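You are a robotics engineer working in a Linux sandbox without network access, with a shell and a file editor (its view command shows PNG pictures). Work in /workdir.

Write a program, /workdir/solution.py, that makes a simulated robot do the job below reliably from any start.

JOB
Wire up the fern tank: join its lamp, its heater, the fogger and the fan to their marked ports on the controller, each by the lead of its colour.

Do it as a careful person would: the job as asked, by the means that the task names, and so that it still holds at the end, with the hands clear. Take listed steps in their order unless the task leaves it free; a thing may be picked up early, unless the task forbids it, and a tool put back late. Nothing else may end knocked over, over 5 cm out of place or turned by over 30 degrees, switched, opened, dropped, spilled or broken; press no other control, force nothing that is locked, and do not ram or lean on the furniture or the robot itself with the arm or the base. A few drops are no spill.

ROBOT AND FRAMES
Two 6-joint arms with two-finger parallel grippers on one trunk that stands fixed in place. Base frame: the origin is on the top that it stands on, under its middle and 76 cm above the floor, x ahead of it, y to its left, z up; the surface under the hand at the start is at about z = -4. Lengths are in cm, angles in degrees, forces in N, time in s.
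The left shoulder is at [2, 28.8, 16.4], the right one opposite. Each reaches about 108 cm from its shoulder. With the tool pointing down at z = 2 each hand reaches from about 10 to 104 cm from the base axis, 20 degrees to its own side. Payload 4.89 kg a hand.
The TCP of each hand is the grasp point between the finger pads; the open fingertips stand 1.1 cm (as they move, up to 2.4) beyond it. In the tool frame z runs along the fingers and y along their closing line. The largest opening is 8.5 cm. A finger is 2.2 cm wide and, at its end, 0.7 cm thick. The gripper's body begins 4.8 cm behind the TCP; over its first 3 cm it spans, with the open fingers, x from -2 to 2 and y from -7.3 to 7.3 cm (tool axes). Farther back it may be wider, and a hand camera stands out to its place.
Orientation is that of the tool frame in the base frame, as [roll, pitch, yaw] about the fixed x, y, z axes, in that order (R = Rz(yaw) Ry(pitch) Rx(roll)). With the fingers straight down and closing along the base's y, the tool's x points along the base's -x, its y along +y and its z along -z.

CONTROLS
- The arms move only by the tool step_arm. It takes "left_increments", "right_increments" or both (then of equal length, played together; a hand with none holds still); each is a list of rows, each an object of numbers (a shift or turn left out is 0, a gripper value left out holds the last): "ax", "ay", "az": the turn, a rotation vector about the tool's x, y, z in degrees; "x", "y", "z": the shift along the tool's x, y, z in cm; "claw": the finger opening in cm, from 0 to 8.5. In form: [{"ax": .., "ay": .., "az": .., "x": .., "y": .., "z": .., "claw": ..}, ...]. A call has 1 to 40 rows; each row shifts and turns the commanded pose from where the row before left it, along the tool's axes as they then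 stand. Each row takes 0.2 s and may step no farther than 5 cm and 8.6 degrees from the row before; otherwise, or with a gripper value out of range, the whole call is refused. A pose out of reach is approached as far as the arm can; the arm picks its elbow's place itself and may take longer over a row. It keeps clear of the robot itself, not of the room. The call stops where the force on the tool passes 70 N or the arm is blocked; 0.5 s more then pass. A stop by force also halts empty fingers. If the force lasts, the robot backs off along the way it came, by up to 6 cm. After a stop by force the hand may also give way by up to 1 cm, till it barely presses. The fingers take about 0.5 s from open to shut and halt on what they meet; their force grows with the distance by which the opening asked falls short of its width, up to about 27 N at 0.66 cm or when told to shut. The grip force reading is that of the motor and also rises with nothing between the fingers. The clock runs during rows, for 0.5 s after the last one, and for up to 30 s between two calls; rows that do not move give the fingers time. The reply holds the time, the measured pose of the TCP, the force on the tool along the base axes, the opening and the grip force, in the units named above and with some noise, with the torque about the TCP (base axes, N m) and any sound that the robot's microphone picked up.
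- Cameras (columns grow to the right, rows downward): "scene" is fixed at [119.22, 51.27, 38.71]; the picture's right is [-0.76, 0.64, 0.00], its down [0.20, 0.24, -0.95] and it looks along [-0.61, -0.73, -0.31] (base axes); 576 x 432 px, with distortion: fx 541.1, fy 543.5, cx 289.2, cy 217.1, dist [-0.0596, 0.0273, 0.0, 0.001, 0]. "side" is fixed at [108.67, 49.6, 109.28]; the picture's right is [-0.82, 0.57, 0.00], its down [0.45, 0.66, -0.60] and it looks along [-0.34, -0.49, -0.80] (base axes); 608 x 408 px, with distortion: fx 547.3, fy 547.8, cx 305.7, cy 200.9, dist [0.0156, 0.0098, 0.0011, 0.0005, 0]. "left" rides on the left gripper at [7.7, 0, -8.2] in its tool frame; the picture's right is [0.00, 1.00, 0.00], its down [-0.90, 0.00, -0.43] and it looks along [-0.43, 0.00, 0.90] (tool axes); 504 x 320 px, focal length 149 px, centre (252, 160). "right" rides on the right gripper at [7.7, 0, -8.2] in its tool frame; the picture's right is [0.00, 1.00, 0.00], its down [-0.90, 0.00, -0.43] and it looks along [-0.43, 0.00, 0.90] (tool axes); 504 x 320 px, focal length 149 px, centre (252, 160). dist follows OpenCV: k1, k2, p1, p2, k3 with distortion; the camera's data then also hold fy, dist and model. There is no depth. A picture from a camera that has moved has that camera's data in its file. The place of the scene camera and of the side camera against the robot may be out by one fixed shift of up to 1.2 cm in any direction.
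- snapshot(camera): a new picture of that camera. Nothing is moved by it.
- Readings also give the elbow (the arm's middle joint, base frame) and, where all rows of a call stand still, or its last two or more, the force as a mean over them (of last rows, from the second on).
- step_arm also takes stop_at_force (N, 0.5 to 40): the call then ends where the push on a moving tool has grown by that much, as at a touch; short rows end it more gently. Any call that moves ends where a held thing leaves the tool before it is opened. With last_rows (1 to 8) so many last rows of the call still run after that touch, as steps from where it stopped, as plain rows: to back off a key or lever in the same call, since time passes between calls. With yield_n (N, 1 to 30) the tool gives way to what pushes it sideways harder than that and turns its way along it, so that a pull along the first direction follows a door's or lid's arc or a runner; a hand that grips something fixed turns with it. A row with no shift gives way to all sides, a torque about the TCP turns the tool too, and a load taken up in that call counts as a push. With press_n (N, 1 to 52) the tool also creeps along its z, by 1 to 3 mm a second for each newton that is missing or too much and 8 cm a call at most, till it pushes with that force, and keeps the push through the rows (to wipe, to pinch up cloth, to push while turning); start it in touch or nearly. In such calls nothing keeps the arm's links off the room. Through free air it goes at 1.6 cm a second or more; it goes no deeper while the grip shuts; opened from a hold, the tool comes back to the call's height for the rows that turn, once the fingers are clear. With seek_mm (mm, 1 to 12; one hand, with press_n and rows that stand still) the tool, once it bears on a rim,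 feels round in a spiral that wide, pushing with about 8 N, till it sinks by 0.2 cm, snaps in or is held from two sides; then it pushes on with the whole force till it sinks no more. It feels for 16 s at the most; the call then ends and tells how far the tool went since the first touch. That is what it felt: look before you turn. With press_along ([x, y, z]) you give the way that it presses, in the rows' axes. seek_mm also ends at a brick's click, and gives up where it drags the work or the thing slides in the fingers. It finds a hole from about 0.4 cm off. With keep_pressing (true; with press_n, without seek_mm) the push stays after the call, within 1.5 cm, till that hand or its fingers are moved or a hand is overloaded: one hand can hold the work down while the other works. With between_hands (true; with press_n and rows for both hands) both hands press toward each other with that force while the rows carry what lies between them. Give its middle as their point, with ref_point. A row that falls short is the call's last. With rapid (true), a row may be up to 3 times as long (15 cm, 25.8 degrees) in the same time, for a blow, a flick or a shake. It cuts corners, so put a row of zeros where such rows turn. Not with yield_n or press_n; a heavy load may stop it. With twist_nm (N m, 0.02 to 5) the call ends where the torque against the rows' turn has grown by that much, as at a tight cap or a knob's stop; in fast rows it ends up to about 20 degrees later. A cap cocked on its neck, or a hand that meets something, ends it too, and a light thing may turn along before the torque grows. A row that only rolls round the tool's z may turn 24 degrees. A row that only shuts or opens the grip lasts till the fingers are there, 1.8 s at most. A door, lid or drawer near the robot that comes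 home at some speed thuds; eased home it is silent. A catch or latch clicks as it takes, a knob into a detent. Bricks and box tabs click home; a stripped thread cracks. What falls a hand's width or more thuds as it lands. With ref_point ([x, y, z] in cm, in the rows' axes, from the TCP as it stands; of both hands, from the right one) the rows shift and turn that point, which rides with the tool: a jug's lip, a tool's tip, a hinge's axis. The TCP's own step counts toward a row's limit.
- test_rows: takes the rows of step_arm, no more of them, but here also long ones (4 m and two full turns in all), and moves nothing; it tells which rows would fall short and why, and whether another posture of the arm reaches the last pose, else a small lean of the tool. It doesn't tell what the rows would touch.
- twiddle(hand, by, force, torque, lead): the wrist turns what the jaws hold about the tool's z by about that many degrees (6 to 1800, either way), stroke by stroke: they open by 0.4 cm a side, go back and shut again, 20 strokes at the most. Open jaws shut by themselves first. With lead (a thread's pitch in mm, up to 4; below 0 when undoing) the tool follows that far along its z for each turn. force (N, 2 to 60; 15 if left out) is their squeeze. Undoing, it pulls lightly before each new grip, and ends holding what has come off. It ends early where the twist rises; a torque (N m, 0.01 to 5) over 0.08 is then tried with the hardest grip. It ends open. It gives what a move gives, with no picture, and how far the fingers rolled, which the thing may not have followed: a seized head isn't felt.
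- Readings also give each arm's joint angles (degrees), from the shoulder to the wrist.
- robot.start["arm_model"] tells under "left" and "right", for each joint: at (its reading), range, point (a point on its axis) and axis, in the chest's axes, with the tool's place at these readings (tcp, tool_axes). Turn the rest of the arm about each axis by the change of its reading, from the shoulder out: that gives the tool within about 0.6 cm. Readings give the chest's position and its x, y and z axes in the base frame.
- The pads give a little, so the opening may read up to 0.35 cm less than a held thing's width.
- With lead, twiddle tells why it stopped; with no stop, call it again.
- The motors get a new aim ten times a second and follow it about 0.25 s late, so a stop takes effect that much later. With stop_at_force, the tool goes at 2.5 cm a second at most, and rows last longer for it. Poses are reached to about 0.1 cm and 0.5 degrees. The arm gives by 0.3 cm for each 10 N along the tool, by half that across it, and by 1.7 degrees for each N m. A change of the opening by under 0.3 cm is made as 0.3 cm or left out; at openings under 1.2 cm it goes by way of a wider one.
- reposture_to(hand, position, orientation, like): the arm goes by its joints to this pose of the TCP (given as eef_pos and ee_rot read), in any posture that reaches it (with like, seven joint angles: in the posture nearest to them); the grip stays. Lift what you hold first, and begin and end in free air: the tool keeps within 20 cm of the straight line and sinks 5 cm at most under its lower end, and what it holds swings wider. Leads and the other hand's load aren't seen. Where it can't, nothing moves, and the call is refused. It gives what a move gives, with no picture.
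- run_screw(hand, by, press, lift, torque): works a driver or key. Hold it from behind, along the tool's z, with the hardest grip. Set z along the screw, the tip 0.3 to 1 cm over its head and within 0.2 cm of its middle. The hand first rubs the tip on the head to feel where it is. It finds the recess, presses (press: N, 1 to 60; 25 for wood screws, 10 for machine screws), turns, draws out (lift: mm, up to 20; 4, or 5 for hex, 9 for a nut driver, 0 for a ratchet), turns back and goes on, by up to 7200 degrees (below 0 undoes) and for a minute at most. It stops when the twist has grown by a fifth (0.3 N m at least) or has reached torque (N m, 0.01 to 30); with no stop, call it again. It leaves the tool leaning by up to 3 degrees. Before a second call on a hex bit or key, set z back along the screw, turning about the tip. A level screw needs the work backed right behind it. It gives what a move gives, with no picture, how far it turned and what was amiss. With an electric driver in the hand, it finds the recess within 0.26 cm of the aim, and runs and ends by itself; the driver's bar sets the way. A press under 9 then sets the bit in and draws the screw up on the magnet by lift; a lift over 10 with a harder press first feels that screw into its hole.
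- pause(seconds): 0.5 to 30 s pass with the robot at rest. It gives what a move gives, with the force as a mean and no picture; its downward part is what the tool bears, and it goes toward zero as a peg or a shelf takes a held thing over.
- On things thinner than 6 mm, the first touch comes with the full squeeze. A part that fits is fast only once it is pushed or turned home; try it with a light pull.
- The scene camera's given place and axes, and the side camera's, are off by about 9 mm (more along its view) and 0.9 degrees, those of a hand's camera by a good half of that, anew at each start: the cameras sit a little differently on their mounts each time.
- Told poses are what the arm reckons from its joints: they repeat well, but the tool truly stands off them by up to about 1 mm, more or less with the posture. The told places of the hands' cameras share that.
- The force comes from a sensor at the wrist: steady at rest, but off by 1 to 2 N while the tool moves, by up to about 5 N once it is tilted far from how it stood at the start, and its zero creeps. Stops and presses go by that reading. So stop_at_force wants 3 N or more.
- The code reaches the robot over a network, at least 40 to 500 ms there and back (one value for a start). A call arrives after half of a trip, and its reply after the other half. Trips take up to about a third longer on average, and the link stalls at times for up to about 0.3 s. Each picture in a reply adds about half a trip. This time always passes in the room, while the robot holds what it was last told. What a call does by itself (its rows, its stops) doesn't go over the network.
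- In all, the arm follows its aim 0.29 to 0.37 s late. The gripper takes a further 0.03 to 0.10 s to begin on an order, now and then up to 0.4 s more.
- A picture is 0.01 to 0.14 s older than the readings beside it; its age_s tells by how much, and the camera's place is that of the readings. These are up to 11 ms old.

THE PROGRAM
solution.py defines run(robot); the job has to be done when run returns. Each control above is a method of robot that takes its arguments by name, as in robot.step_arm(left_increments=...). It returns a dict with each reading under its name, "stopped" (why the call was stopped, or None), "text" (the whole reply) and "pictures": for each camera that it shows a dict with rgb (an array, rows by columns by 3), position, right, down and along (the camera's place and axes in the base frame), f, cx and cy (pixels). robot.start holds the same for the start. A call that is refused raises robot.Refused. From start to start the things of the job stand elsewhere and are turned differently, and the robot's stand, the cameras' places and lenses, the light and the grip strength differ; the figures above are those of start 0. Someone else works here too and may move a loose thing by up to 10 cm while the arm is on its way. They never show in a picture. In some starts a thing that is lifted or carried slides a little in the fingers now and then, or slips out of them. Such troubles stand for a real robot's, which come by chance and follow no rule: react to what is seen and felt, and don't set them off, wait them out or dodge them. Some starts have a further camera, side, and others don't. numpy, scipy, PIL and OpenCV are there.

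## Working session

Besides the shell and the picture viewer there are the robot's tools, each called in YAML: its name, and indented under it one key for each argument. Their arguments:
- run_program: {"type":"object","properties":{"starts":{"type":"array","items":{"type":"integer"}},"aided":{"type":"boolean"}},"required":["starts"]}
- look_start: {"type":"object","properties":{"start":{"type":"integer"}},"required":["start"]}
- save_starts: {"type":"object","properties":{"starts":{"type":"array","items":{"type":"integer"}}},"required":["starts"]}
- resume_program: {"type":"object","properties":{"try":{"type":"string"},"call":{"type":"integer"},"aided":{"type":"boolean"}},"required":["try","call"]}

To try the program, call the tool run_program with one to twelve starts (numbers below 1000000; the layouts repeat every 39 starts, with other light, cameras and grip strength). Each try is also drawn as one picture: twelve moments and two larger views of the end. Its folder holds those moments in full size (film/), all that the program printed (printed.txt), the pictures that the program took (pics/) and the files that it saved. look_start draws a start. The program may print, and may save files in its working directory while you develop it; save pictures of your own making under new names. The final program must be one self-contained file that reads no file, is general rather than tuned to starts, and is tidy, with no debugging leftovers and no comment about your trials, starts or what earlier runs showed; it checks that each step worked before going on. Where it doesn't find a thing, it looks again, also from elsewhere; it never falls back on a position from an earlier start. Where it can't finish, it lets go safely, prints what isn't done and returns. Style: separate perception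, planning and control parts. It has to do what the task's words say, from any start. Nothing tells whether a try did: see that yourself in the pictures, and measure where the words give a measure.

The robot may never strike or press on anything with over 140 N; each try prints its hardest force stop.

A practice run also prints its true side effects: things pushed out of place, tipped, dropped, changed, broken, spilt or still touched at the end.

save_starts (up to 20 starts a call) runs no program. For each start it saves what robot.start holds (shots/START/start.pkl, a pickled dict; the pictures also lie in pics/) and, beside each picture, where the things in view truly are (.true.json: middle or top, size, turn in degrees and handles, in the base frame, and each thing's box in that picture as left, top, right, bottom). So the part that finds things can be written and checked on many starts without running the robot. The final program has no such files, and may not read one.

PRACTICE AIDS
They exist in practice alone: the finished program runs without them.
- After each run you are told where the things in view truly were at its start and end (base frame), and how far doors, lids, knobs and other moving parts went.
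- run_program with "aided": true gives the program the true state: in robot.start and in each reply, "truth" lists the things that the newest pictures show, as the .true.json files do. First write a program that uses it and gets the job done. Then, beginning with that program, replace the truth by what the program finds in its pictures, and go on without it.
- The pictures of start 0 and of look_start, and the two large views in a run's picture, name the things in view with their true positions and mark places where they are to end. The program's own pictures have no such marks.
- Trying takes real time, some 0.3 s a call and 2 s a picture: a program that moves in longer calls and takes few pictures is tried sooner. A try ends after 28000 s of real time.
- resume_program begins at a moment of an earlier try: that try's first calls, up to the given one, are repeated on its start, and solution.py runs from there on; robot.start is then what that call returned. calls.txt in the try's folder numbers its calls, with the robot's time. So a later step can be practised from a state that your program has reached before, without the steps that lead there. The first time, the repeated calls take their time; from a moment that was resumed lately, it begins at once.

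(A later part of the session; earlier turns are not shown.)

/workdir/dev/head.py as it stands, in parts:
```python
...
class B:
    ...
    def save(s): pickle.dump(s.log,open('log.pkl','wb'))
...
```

run_program:
  starts: [1100,1101,1102,1103,1104,1105,1106,1107,1108,1109,1110,1111]
  aided: false

```text
start 1100: the program ran to its end; ended at 445 s after 240 calls; force stops 0; side effects: none; picture: runs/061_start1100/film.png
truly, at the start (base frame, cm): blue lead middle [66.3, -17.6, -2.7]; blue barrel plug middle [92.4, -18.9, -2.3], turned 77.0 degrees; blue barrel plug middle [40.3, -16.3, -2.3], turned -82.0 degrees; yellow lead middle [70.6, -14.4, -2.7]; yellow barrel plug middle [96.6, -15.7, -2.3], turned 81.0 degrees; yellow barrel plug middle [44.5, -13.1, -2.3], turned -81.0 degrees; green lead middle [66.7, -10.8, -2.7]; green barrel plug middle [92.7, -12.1, -2.3], turned 85.0 degrees; green barrel plug middle [40.6, -9.5, -2.3], turned -84.0 degrees; red lead middle [70.8, -7.6, -2.7]; red barrel plug middle [96.9, -8.9, -2.3], turned 83.0 degrees; red barrel plug middle [44.8, -6.3, -2.3], turned -78.0 degrees; airing fan middle [35.4, -25.3, 3.9], turned 177.0 degrees; fogger middle [47.9, -25.9, 6.0], turned 177.0 degrees; climate set board middle [68.3, -18.9, -1.2], turned 177.0 degrees
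truly, at the end (base frame, cm): blue lead middle [63.9, -8.6, -1.5]; blue barrel plug middle [78.5, -21.1, 0.4], turned 177.0 degrees; blue barrel plug middle [48.3, -19.5, 0.0], turned 177.0 degrees; yellow lead middle [90.0, -9.4, 3.0]; yellow barrel plug middle [93.2, -21.8, 13.4], turned -4.0 degrees; yellow barrel plug middle [83.0, -21.3, 0.4], turned 175.0 degrees; green lead middle [53.6, -9.0, -1.7]; green barrel plug middle [69.5, -20.6, 0.4], turned -170.0 degrees; green barrel plug middle [35.8, -18.9, 0.0], turned -67.0 degrees; red lead middle [82.6, -8.4, -1.8]; red barrel plug middle [93.2, -21.8, -0.4], turned -5.0 degrees; red barrel plug middle [74.0, -20.8, 0.4], turned 35.0 degrees; fern tank middle [98.4, -28.5, 6.5], turned 177.0 degrees; dial middle [125.0, -41.0, 16.8], turned to 0.0 degrees (shut 0.0, open 355.0); kitchen timer middle [125.0, -41.0, 13.7], turned -180.0 degrees; yellow t-shirt middle [93.0, -46.0, -0.8], its own corners (two of the hem, then the upper outer ends) [[92.5, -38.1, -3.9], [93.3, -45.3, -3.9], [83.1, -50.9, -3.9], [100.6, -40.5, -3.9]], the middle of its top edge [90.7, -54.3, -3.5], 20% lying open
truly, parts that move: kitchen scale tare button slides from 0 (shut) to 2 (open) mm: -0 at the start, -0 to -0 on the way, -0 at the end; dial turns from 0 (shut) to 355 (open) degrees: 0 at the start, 0 to 0 on the way, 0 at the end
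All four leads are plugged in at both ends.

start 1101: the program ran to its end; ended at 483 s after 241 calls; force stops 0; side effects: none; picture: runs/061_start1101/film.png
truly, at the start (base frame, cm): blue lead middle [66.9, -16.9, -2.7]; blue barrel plug middle [92.9, -16.7, -2.3], turned 1.0 degrees; blue barrel plug middle [40.8, -17.1, -2.3], turned -58.0 degrees; yellow lead middle [70.9, -13.4, -2.7]; yellow barrel plug middle [96.9, -13.3, -2.3], turned 57.0 degrees; yellow barrel plug middle [44.8, -13.7, -2.3], turned -46.0 degrees; green lead middle [66.8, -10.1, -2.7]; green barrel plug middle [92.9, -9.9, -2.3], turned 79.0 degrees; green barrel plug middle [40.7, -10.3, -2.3], turned 3.0 degrees; red lead middle [70.8, -6.7, -2.7]; red barrel plug middle [96.8, -6.5, -2.3], turned 82.0 degrees; red barrel plug middle [44.7, -6.9, -2.3], turned 17.0 degrees; fogger middle [49.3, -25.5, 6.0], turned 176.0 degrees; airing fan middle [36.4, -26.4, 3.9], turned -180.0 degrees; climate set board middle [68.9, -18.1, -1.2], turned -180.0 degrees; controller middle [76.9, -26.0, 0.5], turned -180.0 degrees
truly, at the end (base frame, cm): blue lead middle [63.9, -7.9, -1.5]; blue barrel plug middle [79.1, -19.7, 0.4], turned -179.0 degrees; blue barrel plug middle [49.4, -19.7, 0.0], turned 179.0 degrees; yellow lead middle [90.1, -7.3, 3.0]; yellow barrel plug middle [93.9, -19.5, 13.4], turned -1.0 degrees; yellow barrel plug middle [83.6, -19.6, 0.4], turned 176.0 degrees; green lead middle [53.2, -9.1, -1.7]; green barrel plug middle [70.1, -19.7, 0.4], turned -29.0 degrees; green barrel plug middle [36.4, -20.0, 0.0], turned -146.0 degrees; red lead middle [82.6, -6.7, -1.8]; red barrel plug middle [93.9, -19.5, -0.4], turned -1.0 degrees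; red barrel plug middle [74.6, -19.7, 0.4], turned 68.0 degrees; fern tank middle [99.4, -25.9, 6.5], turned -180.0 degrees; dial middle [125.0, -41.0, 16.8], turned to 0.0 degrees (shut 0.0, open 355.0); kitchen timer middle [125.0, -41.0, 13.7], turned -180.0 degrees; yellow t-shirt middle [92.9, -46.0, -0.8], its own corners (two of the hem, then the upper outer ends) [[92.5, -38.1, -3.9], [93.3, -45.3, -3.9], [83.1, -50.9, -3.9], [100.6, -40.5, -3.9]], the middle of its top edge [90.7, -54.4, -3.5], 20% lying open
truly, parts that move: dial turns from 0 (shut) to 355 (open) degrees: 0 at the start, 0 to 0 on the way, 0 at the end
All four leads are plugged in at both ends.

start 1102: the program ran to its end; ended at 516 s after 257 calls; force stops 0; side effects: none; picture: runs/061_start1102/film.png
truly, at the start (base frame, cm): blue lead middle [65.9, -16.9, -2.7]; blue barrel plug middle [92.0, -18.1, -2.3], turned -93.0 degrees; blue barrel plug middle [39.9, -15.8, -2.3], turned 82.0 degrees; yellow lead middle [70.1, -13.7, -2.7]; yellow barrel plug middle [96.1, -14.9, -2.3], turned -94.0 degrees; yellow barrel plug middle [44.0, -12.6, -2.3], turned 82.0 degrees; green lead middle [66.2, -10.1, -2.7]; green barrel plug middle [92.3, -11.3, -2.3], turned -95.0 degrees; green barrel plug middle [40.2, -9.0, -2.3], turned 83.0 degrees; red lead middle [70.4, -6.9, -2.7]; red barrel plug middle [96.4, -8.1, -2.3], turned -95.0 degrees; red barrel plug middle [44.3, -5.8, -2.3], turned 82.0 degrees; fogger middle [47.9, -24.9, 6.0], turned 173.0 degrees; airing fan middle [35.1, -24.8, 3.9], turned 177.0 degrees; climate set board middle [67.9, -18.2, -1.2], turned 177.0 degrees; controller middle [75.5, -26.6, 0.5], turned 177.0 degrees
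truly, at the end (base frame, cm): blue lead middle [63.6, -7.5, -1.5]; blue barrel plug middle [78.0, -20.3, 0.4], turned 178.0 degrees; blue barrel plug middle [48.5, -18.4, 0.0], turned 176.0 degrees; yellow lead middle [89.7, -8.7, 2.8]; yellow barrel plug middle [92.8, -20.9, 13.4], turned -4.0 degrees; yellow barrel plug middle [82.5, -20.5, 0.4], turned 173.0 degrees; green lead middle [52.7, -8.4, -1.8]; green barrel plug middle [69.0, -19.9, 0.4], turned -26.0 degrees; green barrel plug middle [35.3, -18.4, 0.0], turned 83.0 degrees; red lead middle [83.3, -7.4, -1.8]; red barrel plug middle [92.8, -20.9, -0.4], turned -4.0 degrees; red barrel plug middle [73.5, -20.1, 0.4], turned 144.0 degrees; fern tank middle [98.0, -27.5, 6.5], turned 177.0 degrees; dial middle [125.0, -41.0, 16.8], turned to 0.0 degrees (shut 0.0, open 355.0); kitchen timer middle [125.0, -41.0, 13.7], turned -180.0 degrees; yellow t-shirt middle [92.9, -46.0, -0.8], its own corners (two of the hem, then the upper outer ends) [[92.5, -38.1, -3.9], [93.3, -45.3, -3.9], [83.1, -50.9, -3.9], [100.6, -40.5, -3.9]], the middle of its top edge [90.7, -54.4, -3.5], 20% lying open
truly, parts that move: kitchen scale tare button slides from 0 (shut) to 2 (open) mm: -0 at the start, -0 to -0 on the way, -0 at the end; dial turns from 0 (shut) to 355 (open) degrees: 0 at the start, 0 to 0 on the way, 0 at the end
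Taking the yellow lead again: the plug needs a better grasp.
All four leads are plugged in at both ends.

start 1103: the program ran to its end; ended at 452 s after 236 calls; force stops 0; side effects: none; picture: runs/061_start1103/film.png
truly, at the start (base frame, cm): blue lead middle [66.4, -17.0, -2.7]; blue barrel plug middle [92.4, -18.3, -2.3], turned -77.0 degrees; blue barrel plug middle [40.4, -15.8, -2.3], turned 43.0 degrees; yellow lead middle [70.6, -13.8, -2.7]; yellow barrel plug middle [96.6, -15.1, -2.3], turned -73.0 degrees; yellow barrel plug middle [44.5, -12.6, -2.3], turned 59.0 degrees; green lead middle [66.7, -10.2, -2.7]; green barrel plug middle [92.8, -11.5, -2.3], turned -80.0 degrees; green barrel plug middle [40.7, -9.0, -2.3], turned 74.0 degrees; red lead middle [70.9, -7.0, -2.7]; red barrel plug middle [96.9, -8.3, -2.3], turned 66.0 degrees; red barrel plug middle [44.9, -5.8, -2.3], turned 69.0 degrees; fogger middle [48.0, -24.5, 6.0], turned 178.0 degrees; airing fan middle [35.5, -24.7, 3.9], turned 177.0 degrees; climate set board middle [68.3, -18.3, -1.2], turned 177.0 degrees; controller middle [75.9, -26.7, 0.5], turned 177.0 degrees
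truly, at the end (base frame, cm): blue lead middle [63.8, -8.0, -1.5]; blue barrel plug middle [78.5, -20.5, 0.4], turned 177.0 degrees; blue barrel plug middle [48.3, -19.0, 0.0], turned 177.0 degrees; yellow lead middle [90.3, -8.7, 3.1]; yellow barrel plug middle [93.2, -21.1, 13.4], turned -4.0 degrees; yellow barrel plug middle [83.0, -20.7, 0.4], turned 175.0 degrees; green lead middle [53.5, -8.5, -1.7]; green barrel plug middle [69.5, -20.0, 0.4], turned -82.0 degrees; green barrel plug middle [35.8, -18.4, 0.0], turned -24.0 degrees; red lead middle [82.7, -7.7, -1.8]; red barrel plug middle [93.2, -21.1, -0.4], turned -4.0 degrees; red barrel plug middle [74.0, -20.3, 0.4], turned 35.0 degrees; fern tank middle [98.4, -27.8, 6.5], turned 177.0 degrees; dial middle [125.0, -41.0, 16.8], turned to 0.0 degrees (shut 0.0, open 355.0); kitchen timer middle [125.0, -41.0, 13.7], turned -180.0 degrees; yellow t-shirt middle [92.9, -46.0, -0.8], its own corners (two of the hem, then the upper outer ends) [[92.5, -38.1, -3.9], [93.3, -45.3, -3.9], [83.1, -50.9, -3.9], [100.6, -40.5, -3.9]], the middle of its top edge [90.7, -54.4, -3.5], 20% lying open
truly, parts that move: dial turns from 0 (shut) to 355 (open) degrees: 0 at the start, 0 to 0 on the way, 0 at the end
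All four leads are plugged in at both ends.

start 1104: the program ran to its end; ended at 477 s after 265 calls; force stops 0; side effects: none; picture: runs/061_start1104/film.png
truly, at the start (base frame, cm): blue lead middle [61.2, -22.8, -2.7]; blue barrel plug middle [87.2, -22.2, -2.3], turned 82.0 degrees; blue barrel plug middle [35.1, -23.4, -2.3], turned -77.0 degrees; yellow lead middle [65.1, -19.2, -2.7]; yellow barrel plug middle [91.2, -18.7, -2.3], turned 85.0 degrees; yellow barrel plug middle [39.0, -19.9, -2.3], turned -77.0 degrees; green lead middle [61.0, -15.9, -2.7]; green barrel plug middle [87.1, -15.4, -2.3], turned 89.0 degrees; green barrel plug middle [34.9, -16.6, -2.3], turned -80.0 degrees; red lead middle [64.9, -12.5, -2.7]; red barrel plug middle [91.0, -11.9, -2.3], turned 87.0 degrees; red barrel plug middle [38.9, -13.1, -2.3], turned -74.0 degrees; fogger middle [43.4, -32.4, 6.0], turned -179.0 degrees; airing fan middle [30.9, -32.7, 3.9], turned -179.0 degrees; climate set board middle [63.2, -23.9, -1.2], turned -179.0 degrees; controller middle [71.4, -31.7, 0.5], turned -179.0 degrees
truly, at the end (base frame, cm): blue lead middle [57.8, -14.0, -1.5]; blue barrel plug middle [73.5, -25.3, 0.4], turned -179.0 degrees; blue barrel plug middle [43.3, -26.0, 0.0], turned -179.0 degrees; yellow lead middle [84.5, -12.3, 3.8]; yellow barrel plug middle [88.2, -24.9, 13.4], turned -5.0 degrees; yellow barrel plug middle [78.0, -25.2, 0.4], turned -179.0 degrees; green lead middle [47.7, -15.1, -1.7]; green barrel plug middle [64.5, -25.5, 0.4], turned -130.0 degrees; green barrel plug middle [30.8, -26.3, 0.0], turned -142.0 degrees; red lead middle [76.5, -12.4, -1.8]; red barrel plug middle [88.2, -24.9, -0.4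], turned -57.0 degrees; red barrel plug middle [69.0, -25.4, 0.4], turned 31.0 degrees; fern tank middle [93.9, -31.2, 6.5], turned -179.0 degrees; dial middle [120.0, -46.0, 16.8], turned to 0.0 degrees (shut 0.0, open 355.0); kitchen timer middle [120.0, -46.0, 13.7], turned -180.0 degrees; yellow t-shirt middle [88.0, -51.0, -0.8], its own corners (two of the hem, then the upper outer ends) [[87.5, -43.1, -3.9], [88.3, -50.3, -3.9], [78.1, -55.9, -3.9], [95.6, -45.5, -3.9]], the middle of its top edge [85.7, -59.3, -3.5], 20% lying open
truly, parts that move: dial turns from 0 (shut) to 355 (open) degrees: 0 at the start, 0 to 0 on the way, 0 at the end
Taking the yellow lead again: the plug needs a better grasp.
All four leads are plugged in at both ends.

start 1105: the program ran to its end; ended at 524 s after 259 calls; force stops 0; side effects: none; picture: runs/061_start1105/film.png
truly, at the start (base frame, cm): blue lead middle [60.9, -21.3, -2.7]; blue barrel plug middle [87.0, -21.8, -2.3], turned 79.0 degrees; blue barrel plug middle [34.9, -20.8, -2.3], turned -80.0 degrees; yellow lead middle [65.0, -18.0, -2.7]; yellow barrel plug middle [91.1, -18.5, -2.3], turned 83.0 degrees; yellow barrel plug middle [38.9, -17.5, -2.3], turned -80.0 degrees; green lead middle [61.0, -14.5, -2.7]; green barrel plug middle [87.1, -15.0, -2.3], turned 87.0 degrees; green barrel plug middle [35.0, -14.0, -2.3], turned -82.0 degrees; red lead middle [65.1, -11.2, -2.7]; red barrel plug middle [91.2, -11.7, -2.3], turned 85.0 degrees; red barrel plug middle [39.1, -10.7, -2.3], turned -77.0 degrees; fogger middle [42.8, -30.2, 6.0], turned 179.0 degrees; airing fan middle [30.3, -30.0, 3.9], turned 179.0 degrees; climate set board middle [62.9, -22.6, -1.2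], turned 179.0 degrees; controller middle [70.8, -30.7, 0.5], turned 179.0 degrees
truly, at the end (base frame, cm): blue lead middle [58.0, -12.4, -1.5]; blue barrel plug middle [73.1, -24.4, 0.4], turned 179.0 degrees; blue barrel plug middle [42.9, -23.8, 0.0], turned 179.0 degrees; yellow lead middle [84.5, -12.5, 2.7]; yellow barrel plug middle [87.9, -24.6, 13.4], turned -7.0 degrees; yellow barrel plug middle [77.6, -24.5, 0.4], turned 123.0 degrees; green lead middle [47.6, -13.1, -1.8]; green barrel plug middle [64.1, -24.2, 0.4], turned -156.0 degrees; green barrel plug middle [30.4, -23.6, 0.0], turned 81.0 degrees; red lead middle [78.0, -11.4, -1.8]; red barrel plug middle [87.9, -24.6, -0.4], turned -122.0 degrees; red barrel plug middle [68.6, -24.3, 0.4], turned 29.0 degrees; fern tank middle [93.3, -31.1, 6.5], turned 179.0 degrees; dial middle [120.0, -46.0, 16.8], turned to 0.0 degrees (shut 0.0, open 355.0); kitchen timer middle [120.0, -46.0, 13.7], turned -180.0 degrees; yellow t-shirt middle [88.0, -51.0, -0.8], its own corners (two of the hem, then the upper outer ends) [[87.5, -43.1, -3.9], [88.3, -50.3, -3.9], [78.1, -55.9, -3.9], [95.6, -45.5, -3.9]], the middle of its top edge [85.7, -59.3, -3.5], 20% lying open
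truly, parts that move: kitchen scale tare button slides from 0 (shut) to 2 (open) mm: -0 at the start, -0 to -0 on the way, -0 at the end; dial turns from 0 (shut) to 355 (open) degrees: 0 at the start, 0 to 0 on the way, 0 at the end
Taking the yellow lead again: the plug needs a better grasp.
All four leads are plugged in at both ends.

start 1106: the program ran to its end; ended at 591 s after 253 calls; force stops 0; side effects: none; picture: runs/061_start1106/film.png
truly, at the start (base frame, cm): blue lead middle [67.5, -17.1, -2.7]; blue barrel plug middle [93.5, -17.5, -2.3], turned -63.0 degrees; blue barrel plug middle [41.4, -16.8, -2.3], turned 41.0 degrees; yellow lead middle [71.6, -13.7, -2.7]; yellow barrel plug middle [97.6, -14.1, -2.3], turned -47.0 degrees; yellow barrel plug middle [45.4, -13.4, -2.3], turned 60.0 degrees; green lead middle [67.5, -10.3, -2.7]; green barrel plug middle [93.6, -10.7, -2.3], turned -56.0 degrees; green barrel plug middle [41.5, -10.0, -2.3], turned 77.0 degrees; red lead middle [71.6, -7.0, -2.7]; red barrel plug middle [97.7, -7.3, -2.3], turned 62.0 degrees; red barrel plug middle [45.5, -6.6, -2.3], turned 71.0 degrees; fogger middle [49.3, -25.3, 6.0], turned 180.0 degrees; airing fan middle [36.9, -25.9, 3.9], turned 179.0 degrees; climate set board middle [69.5, -18.4, -1.2], turned 179.0 degrees; controller middle [77.4, -26.5, 0.5], turned 179.0 degrees
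truly, at the end (base frame, cm): blue lead middle [64.5, -8.2, -1.5]; blue barrel plug middle [79.7, -20.1, 0.4], turned 179.0 degrees; blue barrel plug middle [49.4, -19.7, 0.0], turned 179.0 degrees; yellow lead middle [90.9, -8.0, 3.0]; yellow barrel plug middle [94.4, -20.2, 13.4], turned -3.0 degrees; yellow barrel plug middle [84.2, -20.2, 0.4], turned 178.0 degrees; green lead middle [54.3, -9.0, -1.7]; green barrel plug middle [70.7, -20.0, 0.4], turned -83.0 degrees; green barrel plug middle [36.9, -19.6, 0.0], turned -10.0 degrees; red lead middle [83.4, -7.3, -1.8]; red barrel plug middle [94.4, -20.2, -0.4], turned -3.0 degrees; red barrel plug middle [75.2, -20.1, 0.4], turned 89.0 degrees; fern tank middle [99.9, -26.8, 6.5], turned 179.0 degrees; dial middle [125.0, -41.0, 16.8], turned to 0.0 degrees (shut 0.0, open 355.0); kitchen timer middle [125.0, -41.0, 13.7], turned -180.0 degrees; yellow t-shirt middle [92.9, -46.0, -0.8], its own corners (two of the hem, then the upper outer ends) [[92.5, -38.1, -3.9], [93.3, -45.3, -3.9], [83.1, -50.9, -3.9], [100.6, -40.5, -3.9]], the middle of its top edge [90.7, -54.4, -3.5], 20% lying open
truly, parts that move: dial turns from 0 (shut) to 355 (open) degrees: 0 at the start, 0 to 0 on the way, 0 at the end
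Taking the yellow lead again: the plug needs a better grasp.
All four leads are plugged in at both ends.

start 1107: the program ran to its end; ended at 481 s after 261 calls; force stops 0; side effects: none; picture: runs/061_start1107/film.png
truly, at the start (base frame, cm): blue lead middle [61.4, -17.0, -2.7]; blue barrel plug middle [87.5, -18.3, -2.3], turned 77.0 degrees; blue barrel plug middle [35.4, -15.7, -2.3], turned -82.0 degrees; yellow lead middle [65.6, -13.8, -2.7]; yellow barrel plug middle [91.6, -15.1, -2.3], turned 81.0 degrees; yellow barrel plug middle [39.5, -12.5, -2.3], turned -81.0 degrees; green lead middle [61.7, -10.2, -2.7]; green barrel plug middle [87.8, -11.5, -2.3], turned 85.0 degrees; green barrel plug middle [35.7, -8.9, -2.3], turned -84.0 degrees; red lead middle [65.9, -7.0, -2.7]; red barrel plug middle [92.0, -8.4, -2.3], turned 83.0 degrees; red barrel plug middle [39.9, -5.7, -2.3], turned -78.0 degrees; fogger middle [43.0, -25.3, 6.0], turned 177.0 degrees; airing fan middle [30.5, -24.7, 3.9], turned 177.0 degrees; climate set board middle [63.3, -18.3, -1.2], turned 177.0 degrees; controller middle [70.9, -26.7, 0.5], turned 177.0 degrees
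truly, at the end (base frame, cm): blue lead middle [57.9, -8.6, -1.1]; blue barrel plug middle [73.4, -20.5, 0.3], turned 98.0 degrees; blue barrel plug middle [43.3, -18.9, 0.0], turned 169.0 degrees; yellow lead middle [85.5, -8.9, 2.9]; yellow barrel plug middle [88.2, -21.1, 13.4], turned -5.0 degrees; yellow barrel plug middle [77.9, -20.7, 0.4], turned 87.0 degrees; green lead middle [49.3, -8.5, -1.2]; green barrel plug middle [64.5, -20.0, 0.4], turned -79.0 degrees; green barrel plug middle [30.8, -18.3, 0.0], turned -135.0 degrees; red lead middle [77.9, -7.7, -1.8]; red barrel plug middle [88.2, -21.1, -0.4], turned -8.0 degrees; red barrel plug middle [68.9, -20.2, 0.4], turned 59.0 degrees; fern tank middle [93.4, -27.9, 6.5], turned 177.0 degrees; dial middle [120.0, -41.0, 16.8], turned to 0.0 degrees (shut 0.0, open 355.0); kitchen timer middle [120.0, -41.0, 13.7], turned -180.0 degrees; yellow t-shirt middle [88.0, -46.0, -0.8], its own corners (two of the hem, then the upper outer ends) [[87.5, -38.1, -3.9], [88.3, -45.3, -3.9], [78.1, -50.9, -3.9], [95.6, -40.5, -3.9]], the middle of its top edge [85.7, -54.3, -3.5], 20% lying open
truly, parts that move: dial turns from 0 (shut) to 355 (open) degrees: 0 at the start, 0 to 0 on the way, 0 at the end
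Taking the yellow lead again: the plug needs a better grasp.
All four leads are plugged in at both ends.

start 1108: the program ran to its end; ended at 503 s after 240 calls; force stops 0; side effects: none; picture: runs/061_start1108/film.png
truly, at the start (base frame, cm): blue lead middle [67.1, -18.1, -2.7]; blue barrel plug middle [93.2, -18.4, -2.3], turned 80.0 degrees; blue barrel plug middle [41.1, -17.9, -2.3], turned -79.0 degrees; yellow lead middle [71.2, -14.7, -2.7]; yellow barrel plug middle [97.2, -15.0, -2.3], turned 83.0 degrees; yellow barrel plug middle [45.1, -14.5, -2.3], turned -79.0 degrees; green lead middle [67.2, -11.3, -2.7]; green barrel plug middle [93.3, -11.6, -2.3], turned 87.0 degrees; green barrel plug middle [41.1, -11.1, -2.3], turned -81.0 degrees; red lead middle [71.2, -8.0, -2.7]; red barrel plug middle [97.3, -8.2, -2.3], turned 86.0 degrees; red barrel plug middle [45.1, -7.7, -2.3], turned -76.0 degrees; airing fan middle [36.5, -27.0, 3.9], turned 179.0 degrees; fogger middle [49.0, -27.2, 6.0], turned 179.0 degrees; climate set board middle [69.1, -19.3, -1.2], turned 179.0 degrees; plant guide card middle [-12.1, -23.3, 6.8], turned 82.0 degrees
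truly, at the end (base frame, cm): blue lead middle [64.1, -9.2, -1.5]; blue barrel plug middle [79.3, -21.1, 0.4], turned 180.0 degrees; blue barrel plug middle [49.1, -20.8, 0.0], turned 180.0 degrees; yellow lead middle [90.5, -8.9, 3.0]; yellow barrel plug middle [94.1, -21.2, 13.4], turned -2.0 degrees; yellow barrel plug middle [83.8, -21.1, 0.4], turned 178.0 degrees; green lead middle [53.9, -10.0, -1.7]; green barrel plug middle [70.4, -21.0, 0.4], turned -43.0 degrees; green barrel plug middle [36.6, -20.7, 0.0], turned -75.0 degrees; red lead middle [83.0, -8.2, -1.8]; red barrel plug middle [94.1, -21.2, -0.4], turned -2.0 degrees; red barrel plug middle [74.9, -21.0, 0.4], turned 19.0 degrees; fern tank middle [99.6, -27.7, 6.5], turned 179.0 degrees; dial middle [125.0, -41.0, 16.8], turned to 0.0 degrees (shut 0.0, open 355.0); kitchen timer middle [125.0, -41.0, 13.7], turned -180.0 degrees; yellow t-shirt middle [93.0, -46.0, -0.8], its own corners (two of the hem, then the upper outer ends) [[92.5, -38.1, -3.9], [93.3, -45.3, -3.9], [83.1, -50.9, -3.9], [100.6, -40.5, -3.9]], the middle of its top edge [90.7, -54.3, -3.5], 20% lying open
truly, parts that move: kitchen scale tare button slides from 0 (shut) to 2 (open) mm: -0 at the start, -0 to -0 on the way, -0 at the end; dial turns from 0 (shut) to 355 (open) degrees: 0 at the start, 0 to 0 on the way, 0 at the end
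All four leads are plugged in at both ends.

start 1109: the program ran to its end; ended at 438 s after 243 calls; force stops 0; side effects: none; picture: runs/061_start1109/film.png
truly, at the start (base frame, cm): blue lead middle [66.9, -17.7, -2.7]; blue barrel plug middle [93.0, -18.7, -2.3], turned -6.0 degrees; blue barrel plug middle [40.9, -16.7, -2.3], turned -58.0 degrees; yellow lead middle [71.1, -14.4, -2.7]; yellow barrel plug middle [97.1, -15.4, -2.3], turned 54.0 degrees; yellow barrel plug middle [45.0, -13.4, -2.3], turned -44.0 degrees; green lead middle [67.2, -10.8, -2.7]; green barrel plug middle [93.2, -11.9, -2.3], turned 77.0 degrees; green barrel plug middle [41.1, -9.9, -2.3], turned 11.0 degrees; red lead middle [71.3, -7.6, -2.7]; red barrel plug middle [97.4, -8.6, -2.3], turned 80.0 degrees; red barrel plug middle [45.3, -6.6, -2.3], turned 21.0 degrees; fogger middle [48.9, -25.4, 6.0], turned 174.0 degrees; airing fan middle [36.1, -25.7, 3.9], turned 178.0 degrees; climate set board middle [68.9, -18.9, -1.2], turned 178.0 degrees; controller middle [76.6, -27.2, 0.5], turned 178.0 degrees
truly, at the end (base frame, cm): blue lead middle [64.6, -8.4, -1.6]; blue barrel plug middle [79.1, -21.0, 0.4], turned 178.0 degrees; blue barrel plug middle [49.5, -19.5, -0.1], turned 176.0 degrees; yellow lead middle [90.2, -9.1, 2.9]; yellow barrel plug middle [93.8, -21.5, 13.4], turned -4.0 degrees; yellow barrel plug middle [83.6, -21.1, 0.4], turned 177.0 degrees; green lead middle [53.7, -9.3, -1.8]; green barrel plug middle [70.1, -20.6, 0.4], turned -159.0 degrees; green barrel plug middle [36.4, -19.3, 0.0], turned 92.0 degrees; red lead middle [83.0, -8.2, -1.9]; red barrel plug middle [93.8, -21.5, -0.4], turned -4.0 degrees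; red barrel plug middle [74.6, -20.7, 0.4], turned 60.0 degrees; fern tank middle [99.1, -28.1, 6.5], turned 178.0 degrees; dial middle [125.0, -41.0, 16.8], turned to 0.0 degrees (shut 0.0, open 355.0); kitchen timer middle [125.0, -41.0, 13.7], turned -180.0 degrees; yellow t-shirt middle [92.9, -46.0, -0.8], its own corners (two of the hem, then the upper outer ends) [[92.5, -38.1, -3.9], [93.3, -45.3, -3.9], [83.1, -50.9, -3.9], [100.6, -40.5, -3.9]], the middle of its top edge [90.7, -54.4, -3.5], 20% lying open
truly, parts that move: kitchen scale tare button slides from 0 (shut) to 2 (open) mm: -0 at the start, -0 to -0 on the way, -0 at the end; dial turns from 0 (shut) to 355 (open) degrees: 0 at the start, 0 to 0 on the way, 0 at the end
All four leads are plugged in at both ends.

start 1110: the program ran to its end; ended at 479 s after 255 calls; force stops 0; side effects: none; picture: runs/061_start1110/film.png
truly, at the start (base frame, cm): blue lead middle [66.9, -18.4, -2.7]; blue barrel plug middle [92.9, -17.9, -2.3], turned 80.0 degrees; blue barrel plug middle [40.8, -18.9, -2.3], turned -77.0 degrees; yellow lead middle [70.8, -14.9, -2.7]; yellow barrel plug middle [96.9, -14.5, -2.3], turned 84.0 degrees; yellow barrel plug middle [44.7, -15.4, -2.3], turned -77.0 degrees; green lead middle [66.7, -11.6, -2.7]; green barrel plug middle [92.8, -11.1, -2.3], turned 88.0 degrees; green barrel plug middle [40.7, -12.1, -2.3], turned -79.0 degrees; red lead middle [70.7, -8.1, -2.7]; red barrel plug middle [96.8, -7.7, -2.3], turned 87.0 degrees; red barrel plug middle [44.6, -8.6, -2.3], turned -73.0 degrees; fogger middle [49.1, -27.9, 6.0], turned -179.0 degrees; airing fan middle [36.5, -28.2, 3.9], turned -179.0 degrees; climate set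 board middle [68.9, -19.6, -1.2], turned -179.0 degrees; controller middle [77.0, -27.4, 0.5], turned -179.0 degrees
truly, at the end (base frame, cm): blue lead middle [63.6, -9.6, -1.5]; blue barrel plug middle [79.2, -21.0, 0.4], turned -179.0 degrees; blue barrel plug middle [49.0, -21.6, 0.0], turned -179.0 degrees; yellow lead middle [89.8, -8.6, 2.9]; yellow barrel plug middle [93.9, -20.7, 13.4], turned -1.0 degrees; yellow barrel plug middle [83.7, -20.9, 0.4], turned -178.0 degrees; green lead middle [53.3, -10.7, -1.7]; green barrel plug middle [70.2, -21.2, 0.4], turned -159.0 degrees; green barrel plug middle [36.4, -21.8, 0.0], turned -96.0 degrees; red lead middle [82.5, -8.0, -1.8]; red barrel plug middle [93.9, -20.7, -0.4], turned -1.0 degrees; red barrel plug middle [74.7, -21.1, 0.4], turned 8.0 degrees; fern tank middle [99.5, -27.0, 6.5], turned -179.0 degrees; dial middle [125.0, -41.0, 16.8], turned to 0.0 degrees (shut 0.0, open 355.0); kitchen timer middle [125.0, -41.0, 13.7], turned -180.0 degrees; yellow t-shirt middle [92.9, -46.0, -0.8], its own corners (two of the hem, then the upper outer ends) [[92.5, -38.1, -3.9], [93.3, -45.3, -3.9], [83.1, -50.9, -3.9], [100.6, -40.5, -3.9]], the middle of its top edge [90.7, -54.4, -3.5], 20% lying open
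truly, parts that move: kitchen scale tare button slides from 0 (shut) to 2 (open) mm: -0 at the start, -0 to -0 on the way, -0 at the end; dial turns from 0 (shut) to 355 (open) degrees: 0 at the start, 0 to 0 on the way, 0 at the end
Taking the yellow lead again: the plug needs a better grasp.
All four leads are plugged in at both ends.

start 1111: the program ran to its end; ended at 522 s after 257 calls; force stops 0; side effects: none; picture: runs/061_start1111/film.png
truly, at the start (base frame, cm): blue lead middle [63.4, -16.8, -2.7]; blue barrel plug middle [89.5, -17.5, -2.3], turned 79.0 degrees; blue barrel plug middle [37.3, -16.1, -2.3], turned -80.0 degrees; yellow lead middle [67.5, -13.5, -2.7]; yellow barrel plug middle [93.6, -14.2, -2.3], turned 82.0 degrees; yellow barrel plug middle [41.4, -12.8, -2.3], turned -80.0 degrees; green lead middle [63.6, -10.0, -2.7]; green barrel plug middle [89.7, -10.7, -2.3], turned 86.0 degrees; green barrel plug middle [37.5, -9.3, -2.3], turned -83.0 degrees; red lead middle [67.7, -6.7, -2.7]; red barrel plug middle [93.7, -7.4, -2.3], turned 85.0 degrees; red barrel plug middle [41.6, -6.0, -2.3], turned -77.0 degrees; airing fan middle [32.7, -25.2, 3.9], turned 178.0 degrees; fogger middle [45.1, -25.5, 6.0], turned 178.0 degrees; climate set board middle [65.4, -18.1, -1.2], turned 178.0 degrees; controller middle [73.1, -26.3, 0.5], turned 178.0 degrees
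truly, at the end (base frame, cm): blue lead middle [60.6, -7.8, -1.6]; blue barrel plug middle [75.6, -20.0, 0.4], turned 179.0 degrees; blue barrel plug middle [45.3, -19.1, 0.0], turned 179.0 degrees; yellow lead middle [86.7, -8.1, 2.8]; yellow barrel plug middle [90.3, -20.3, 13.4], turned -6.0 degrees; yellow barrel plug middle [80.1, -20.1, 0.4], turned 13.0 degrees; green lead middle [50.2, -8.5, -1.7]; green barrel plug middle [66.6, -19.7, 0.4], turned -149.0 degrees; green barrel plug middle [32.8, -18.8, 0.0], turned -11.0 degrees; red lead middle [79.5, -7.2, -1.9]; red barrel plug middle [90.3, -20.3, -0.4], turned -6.0 degrees; red barrel plug middle [71.1, -19.8, 0.4], turned 40.0 degrees; fern tank middle [95.6, -26.9, 6.5], turned 178.0 degrees; dial middle [120.0, -41.0, 16.8], turned to 0.0 degrees (shut 0.0, open 355.0); kitchen timer middle [120.0, -41.0, 13.7], turned -180.0 degrees; yellow t-shirt middle [87.9, -46.0, -0.8], its own corners (two of the hem, then the upper outer ends) [[87.5, -38.1, -3.9], [88.3, -45.3, -3.9], [78.1, -50.9, -3.9], [95.6, -40.5, -3.9]], the middle of its top edge [85.7, -54.4, -3.5], 20% lying open
truly, parts that move: kitchen scale tare button slides from 0 (shut) to 2 (open) mm: -0 at the start, -0 to -0 on the way, -0 at the end; dial turns from 0 (shut) to 355 (open) degrees: 0 at the start, 0 to 0 on the way, 0 at the end
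Taking the yellow lead again: the plug needs a better grasp.
All four leads are plugged in at both ends.
```

```bash
cd /workdir && cp solution.py old/solution_061.py && ls runs/061_start1107/pics | tail -5 && ls runs/061_start1107/film && python - <<'EOF'
import glob
from PIL import Image,ImageDraw
ims=[]
for d in sorted(glob.glob('runs/061_start*')):
    P=sorted(glob.glob(d+'/pics/*_left.png'))
    a=Image.open(P[-1]).convert('RGB').crop((0,0,504,250));b=Image.open(P[-3]).convert('RGB').crop((0,100,250,250))
    m=Image.new('RGB',(504,250));m.paste(a,(0,0))
    ImageDraw.Draw(m).text((3,3),d[-4:],fill='white',stroke_width=1,stroke_fill='black');ims.append(m)
M=Image.new('RGB',(504*3,250*4))
for k,i in enumerate(ims): M.paste(i,((k%3)*504,(k//3)*250))
M.save('dev/z.png')
EOF
```

```text
297_left.png
299_left.json
299_left.png
301_left.json
301_left.png
00_0s.png
01_24s.png
02_54s.png
03_80s.png
04_108s.png
05_138s.png
06_165s.png
07_208s.png
08_259s.png
09_326s.png
10_407s.png
11_481s.png
```

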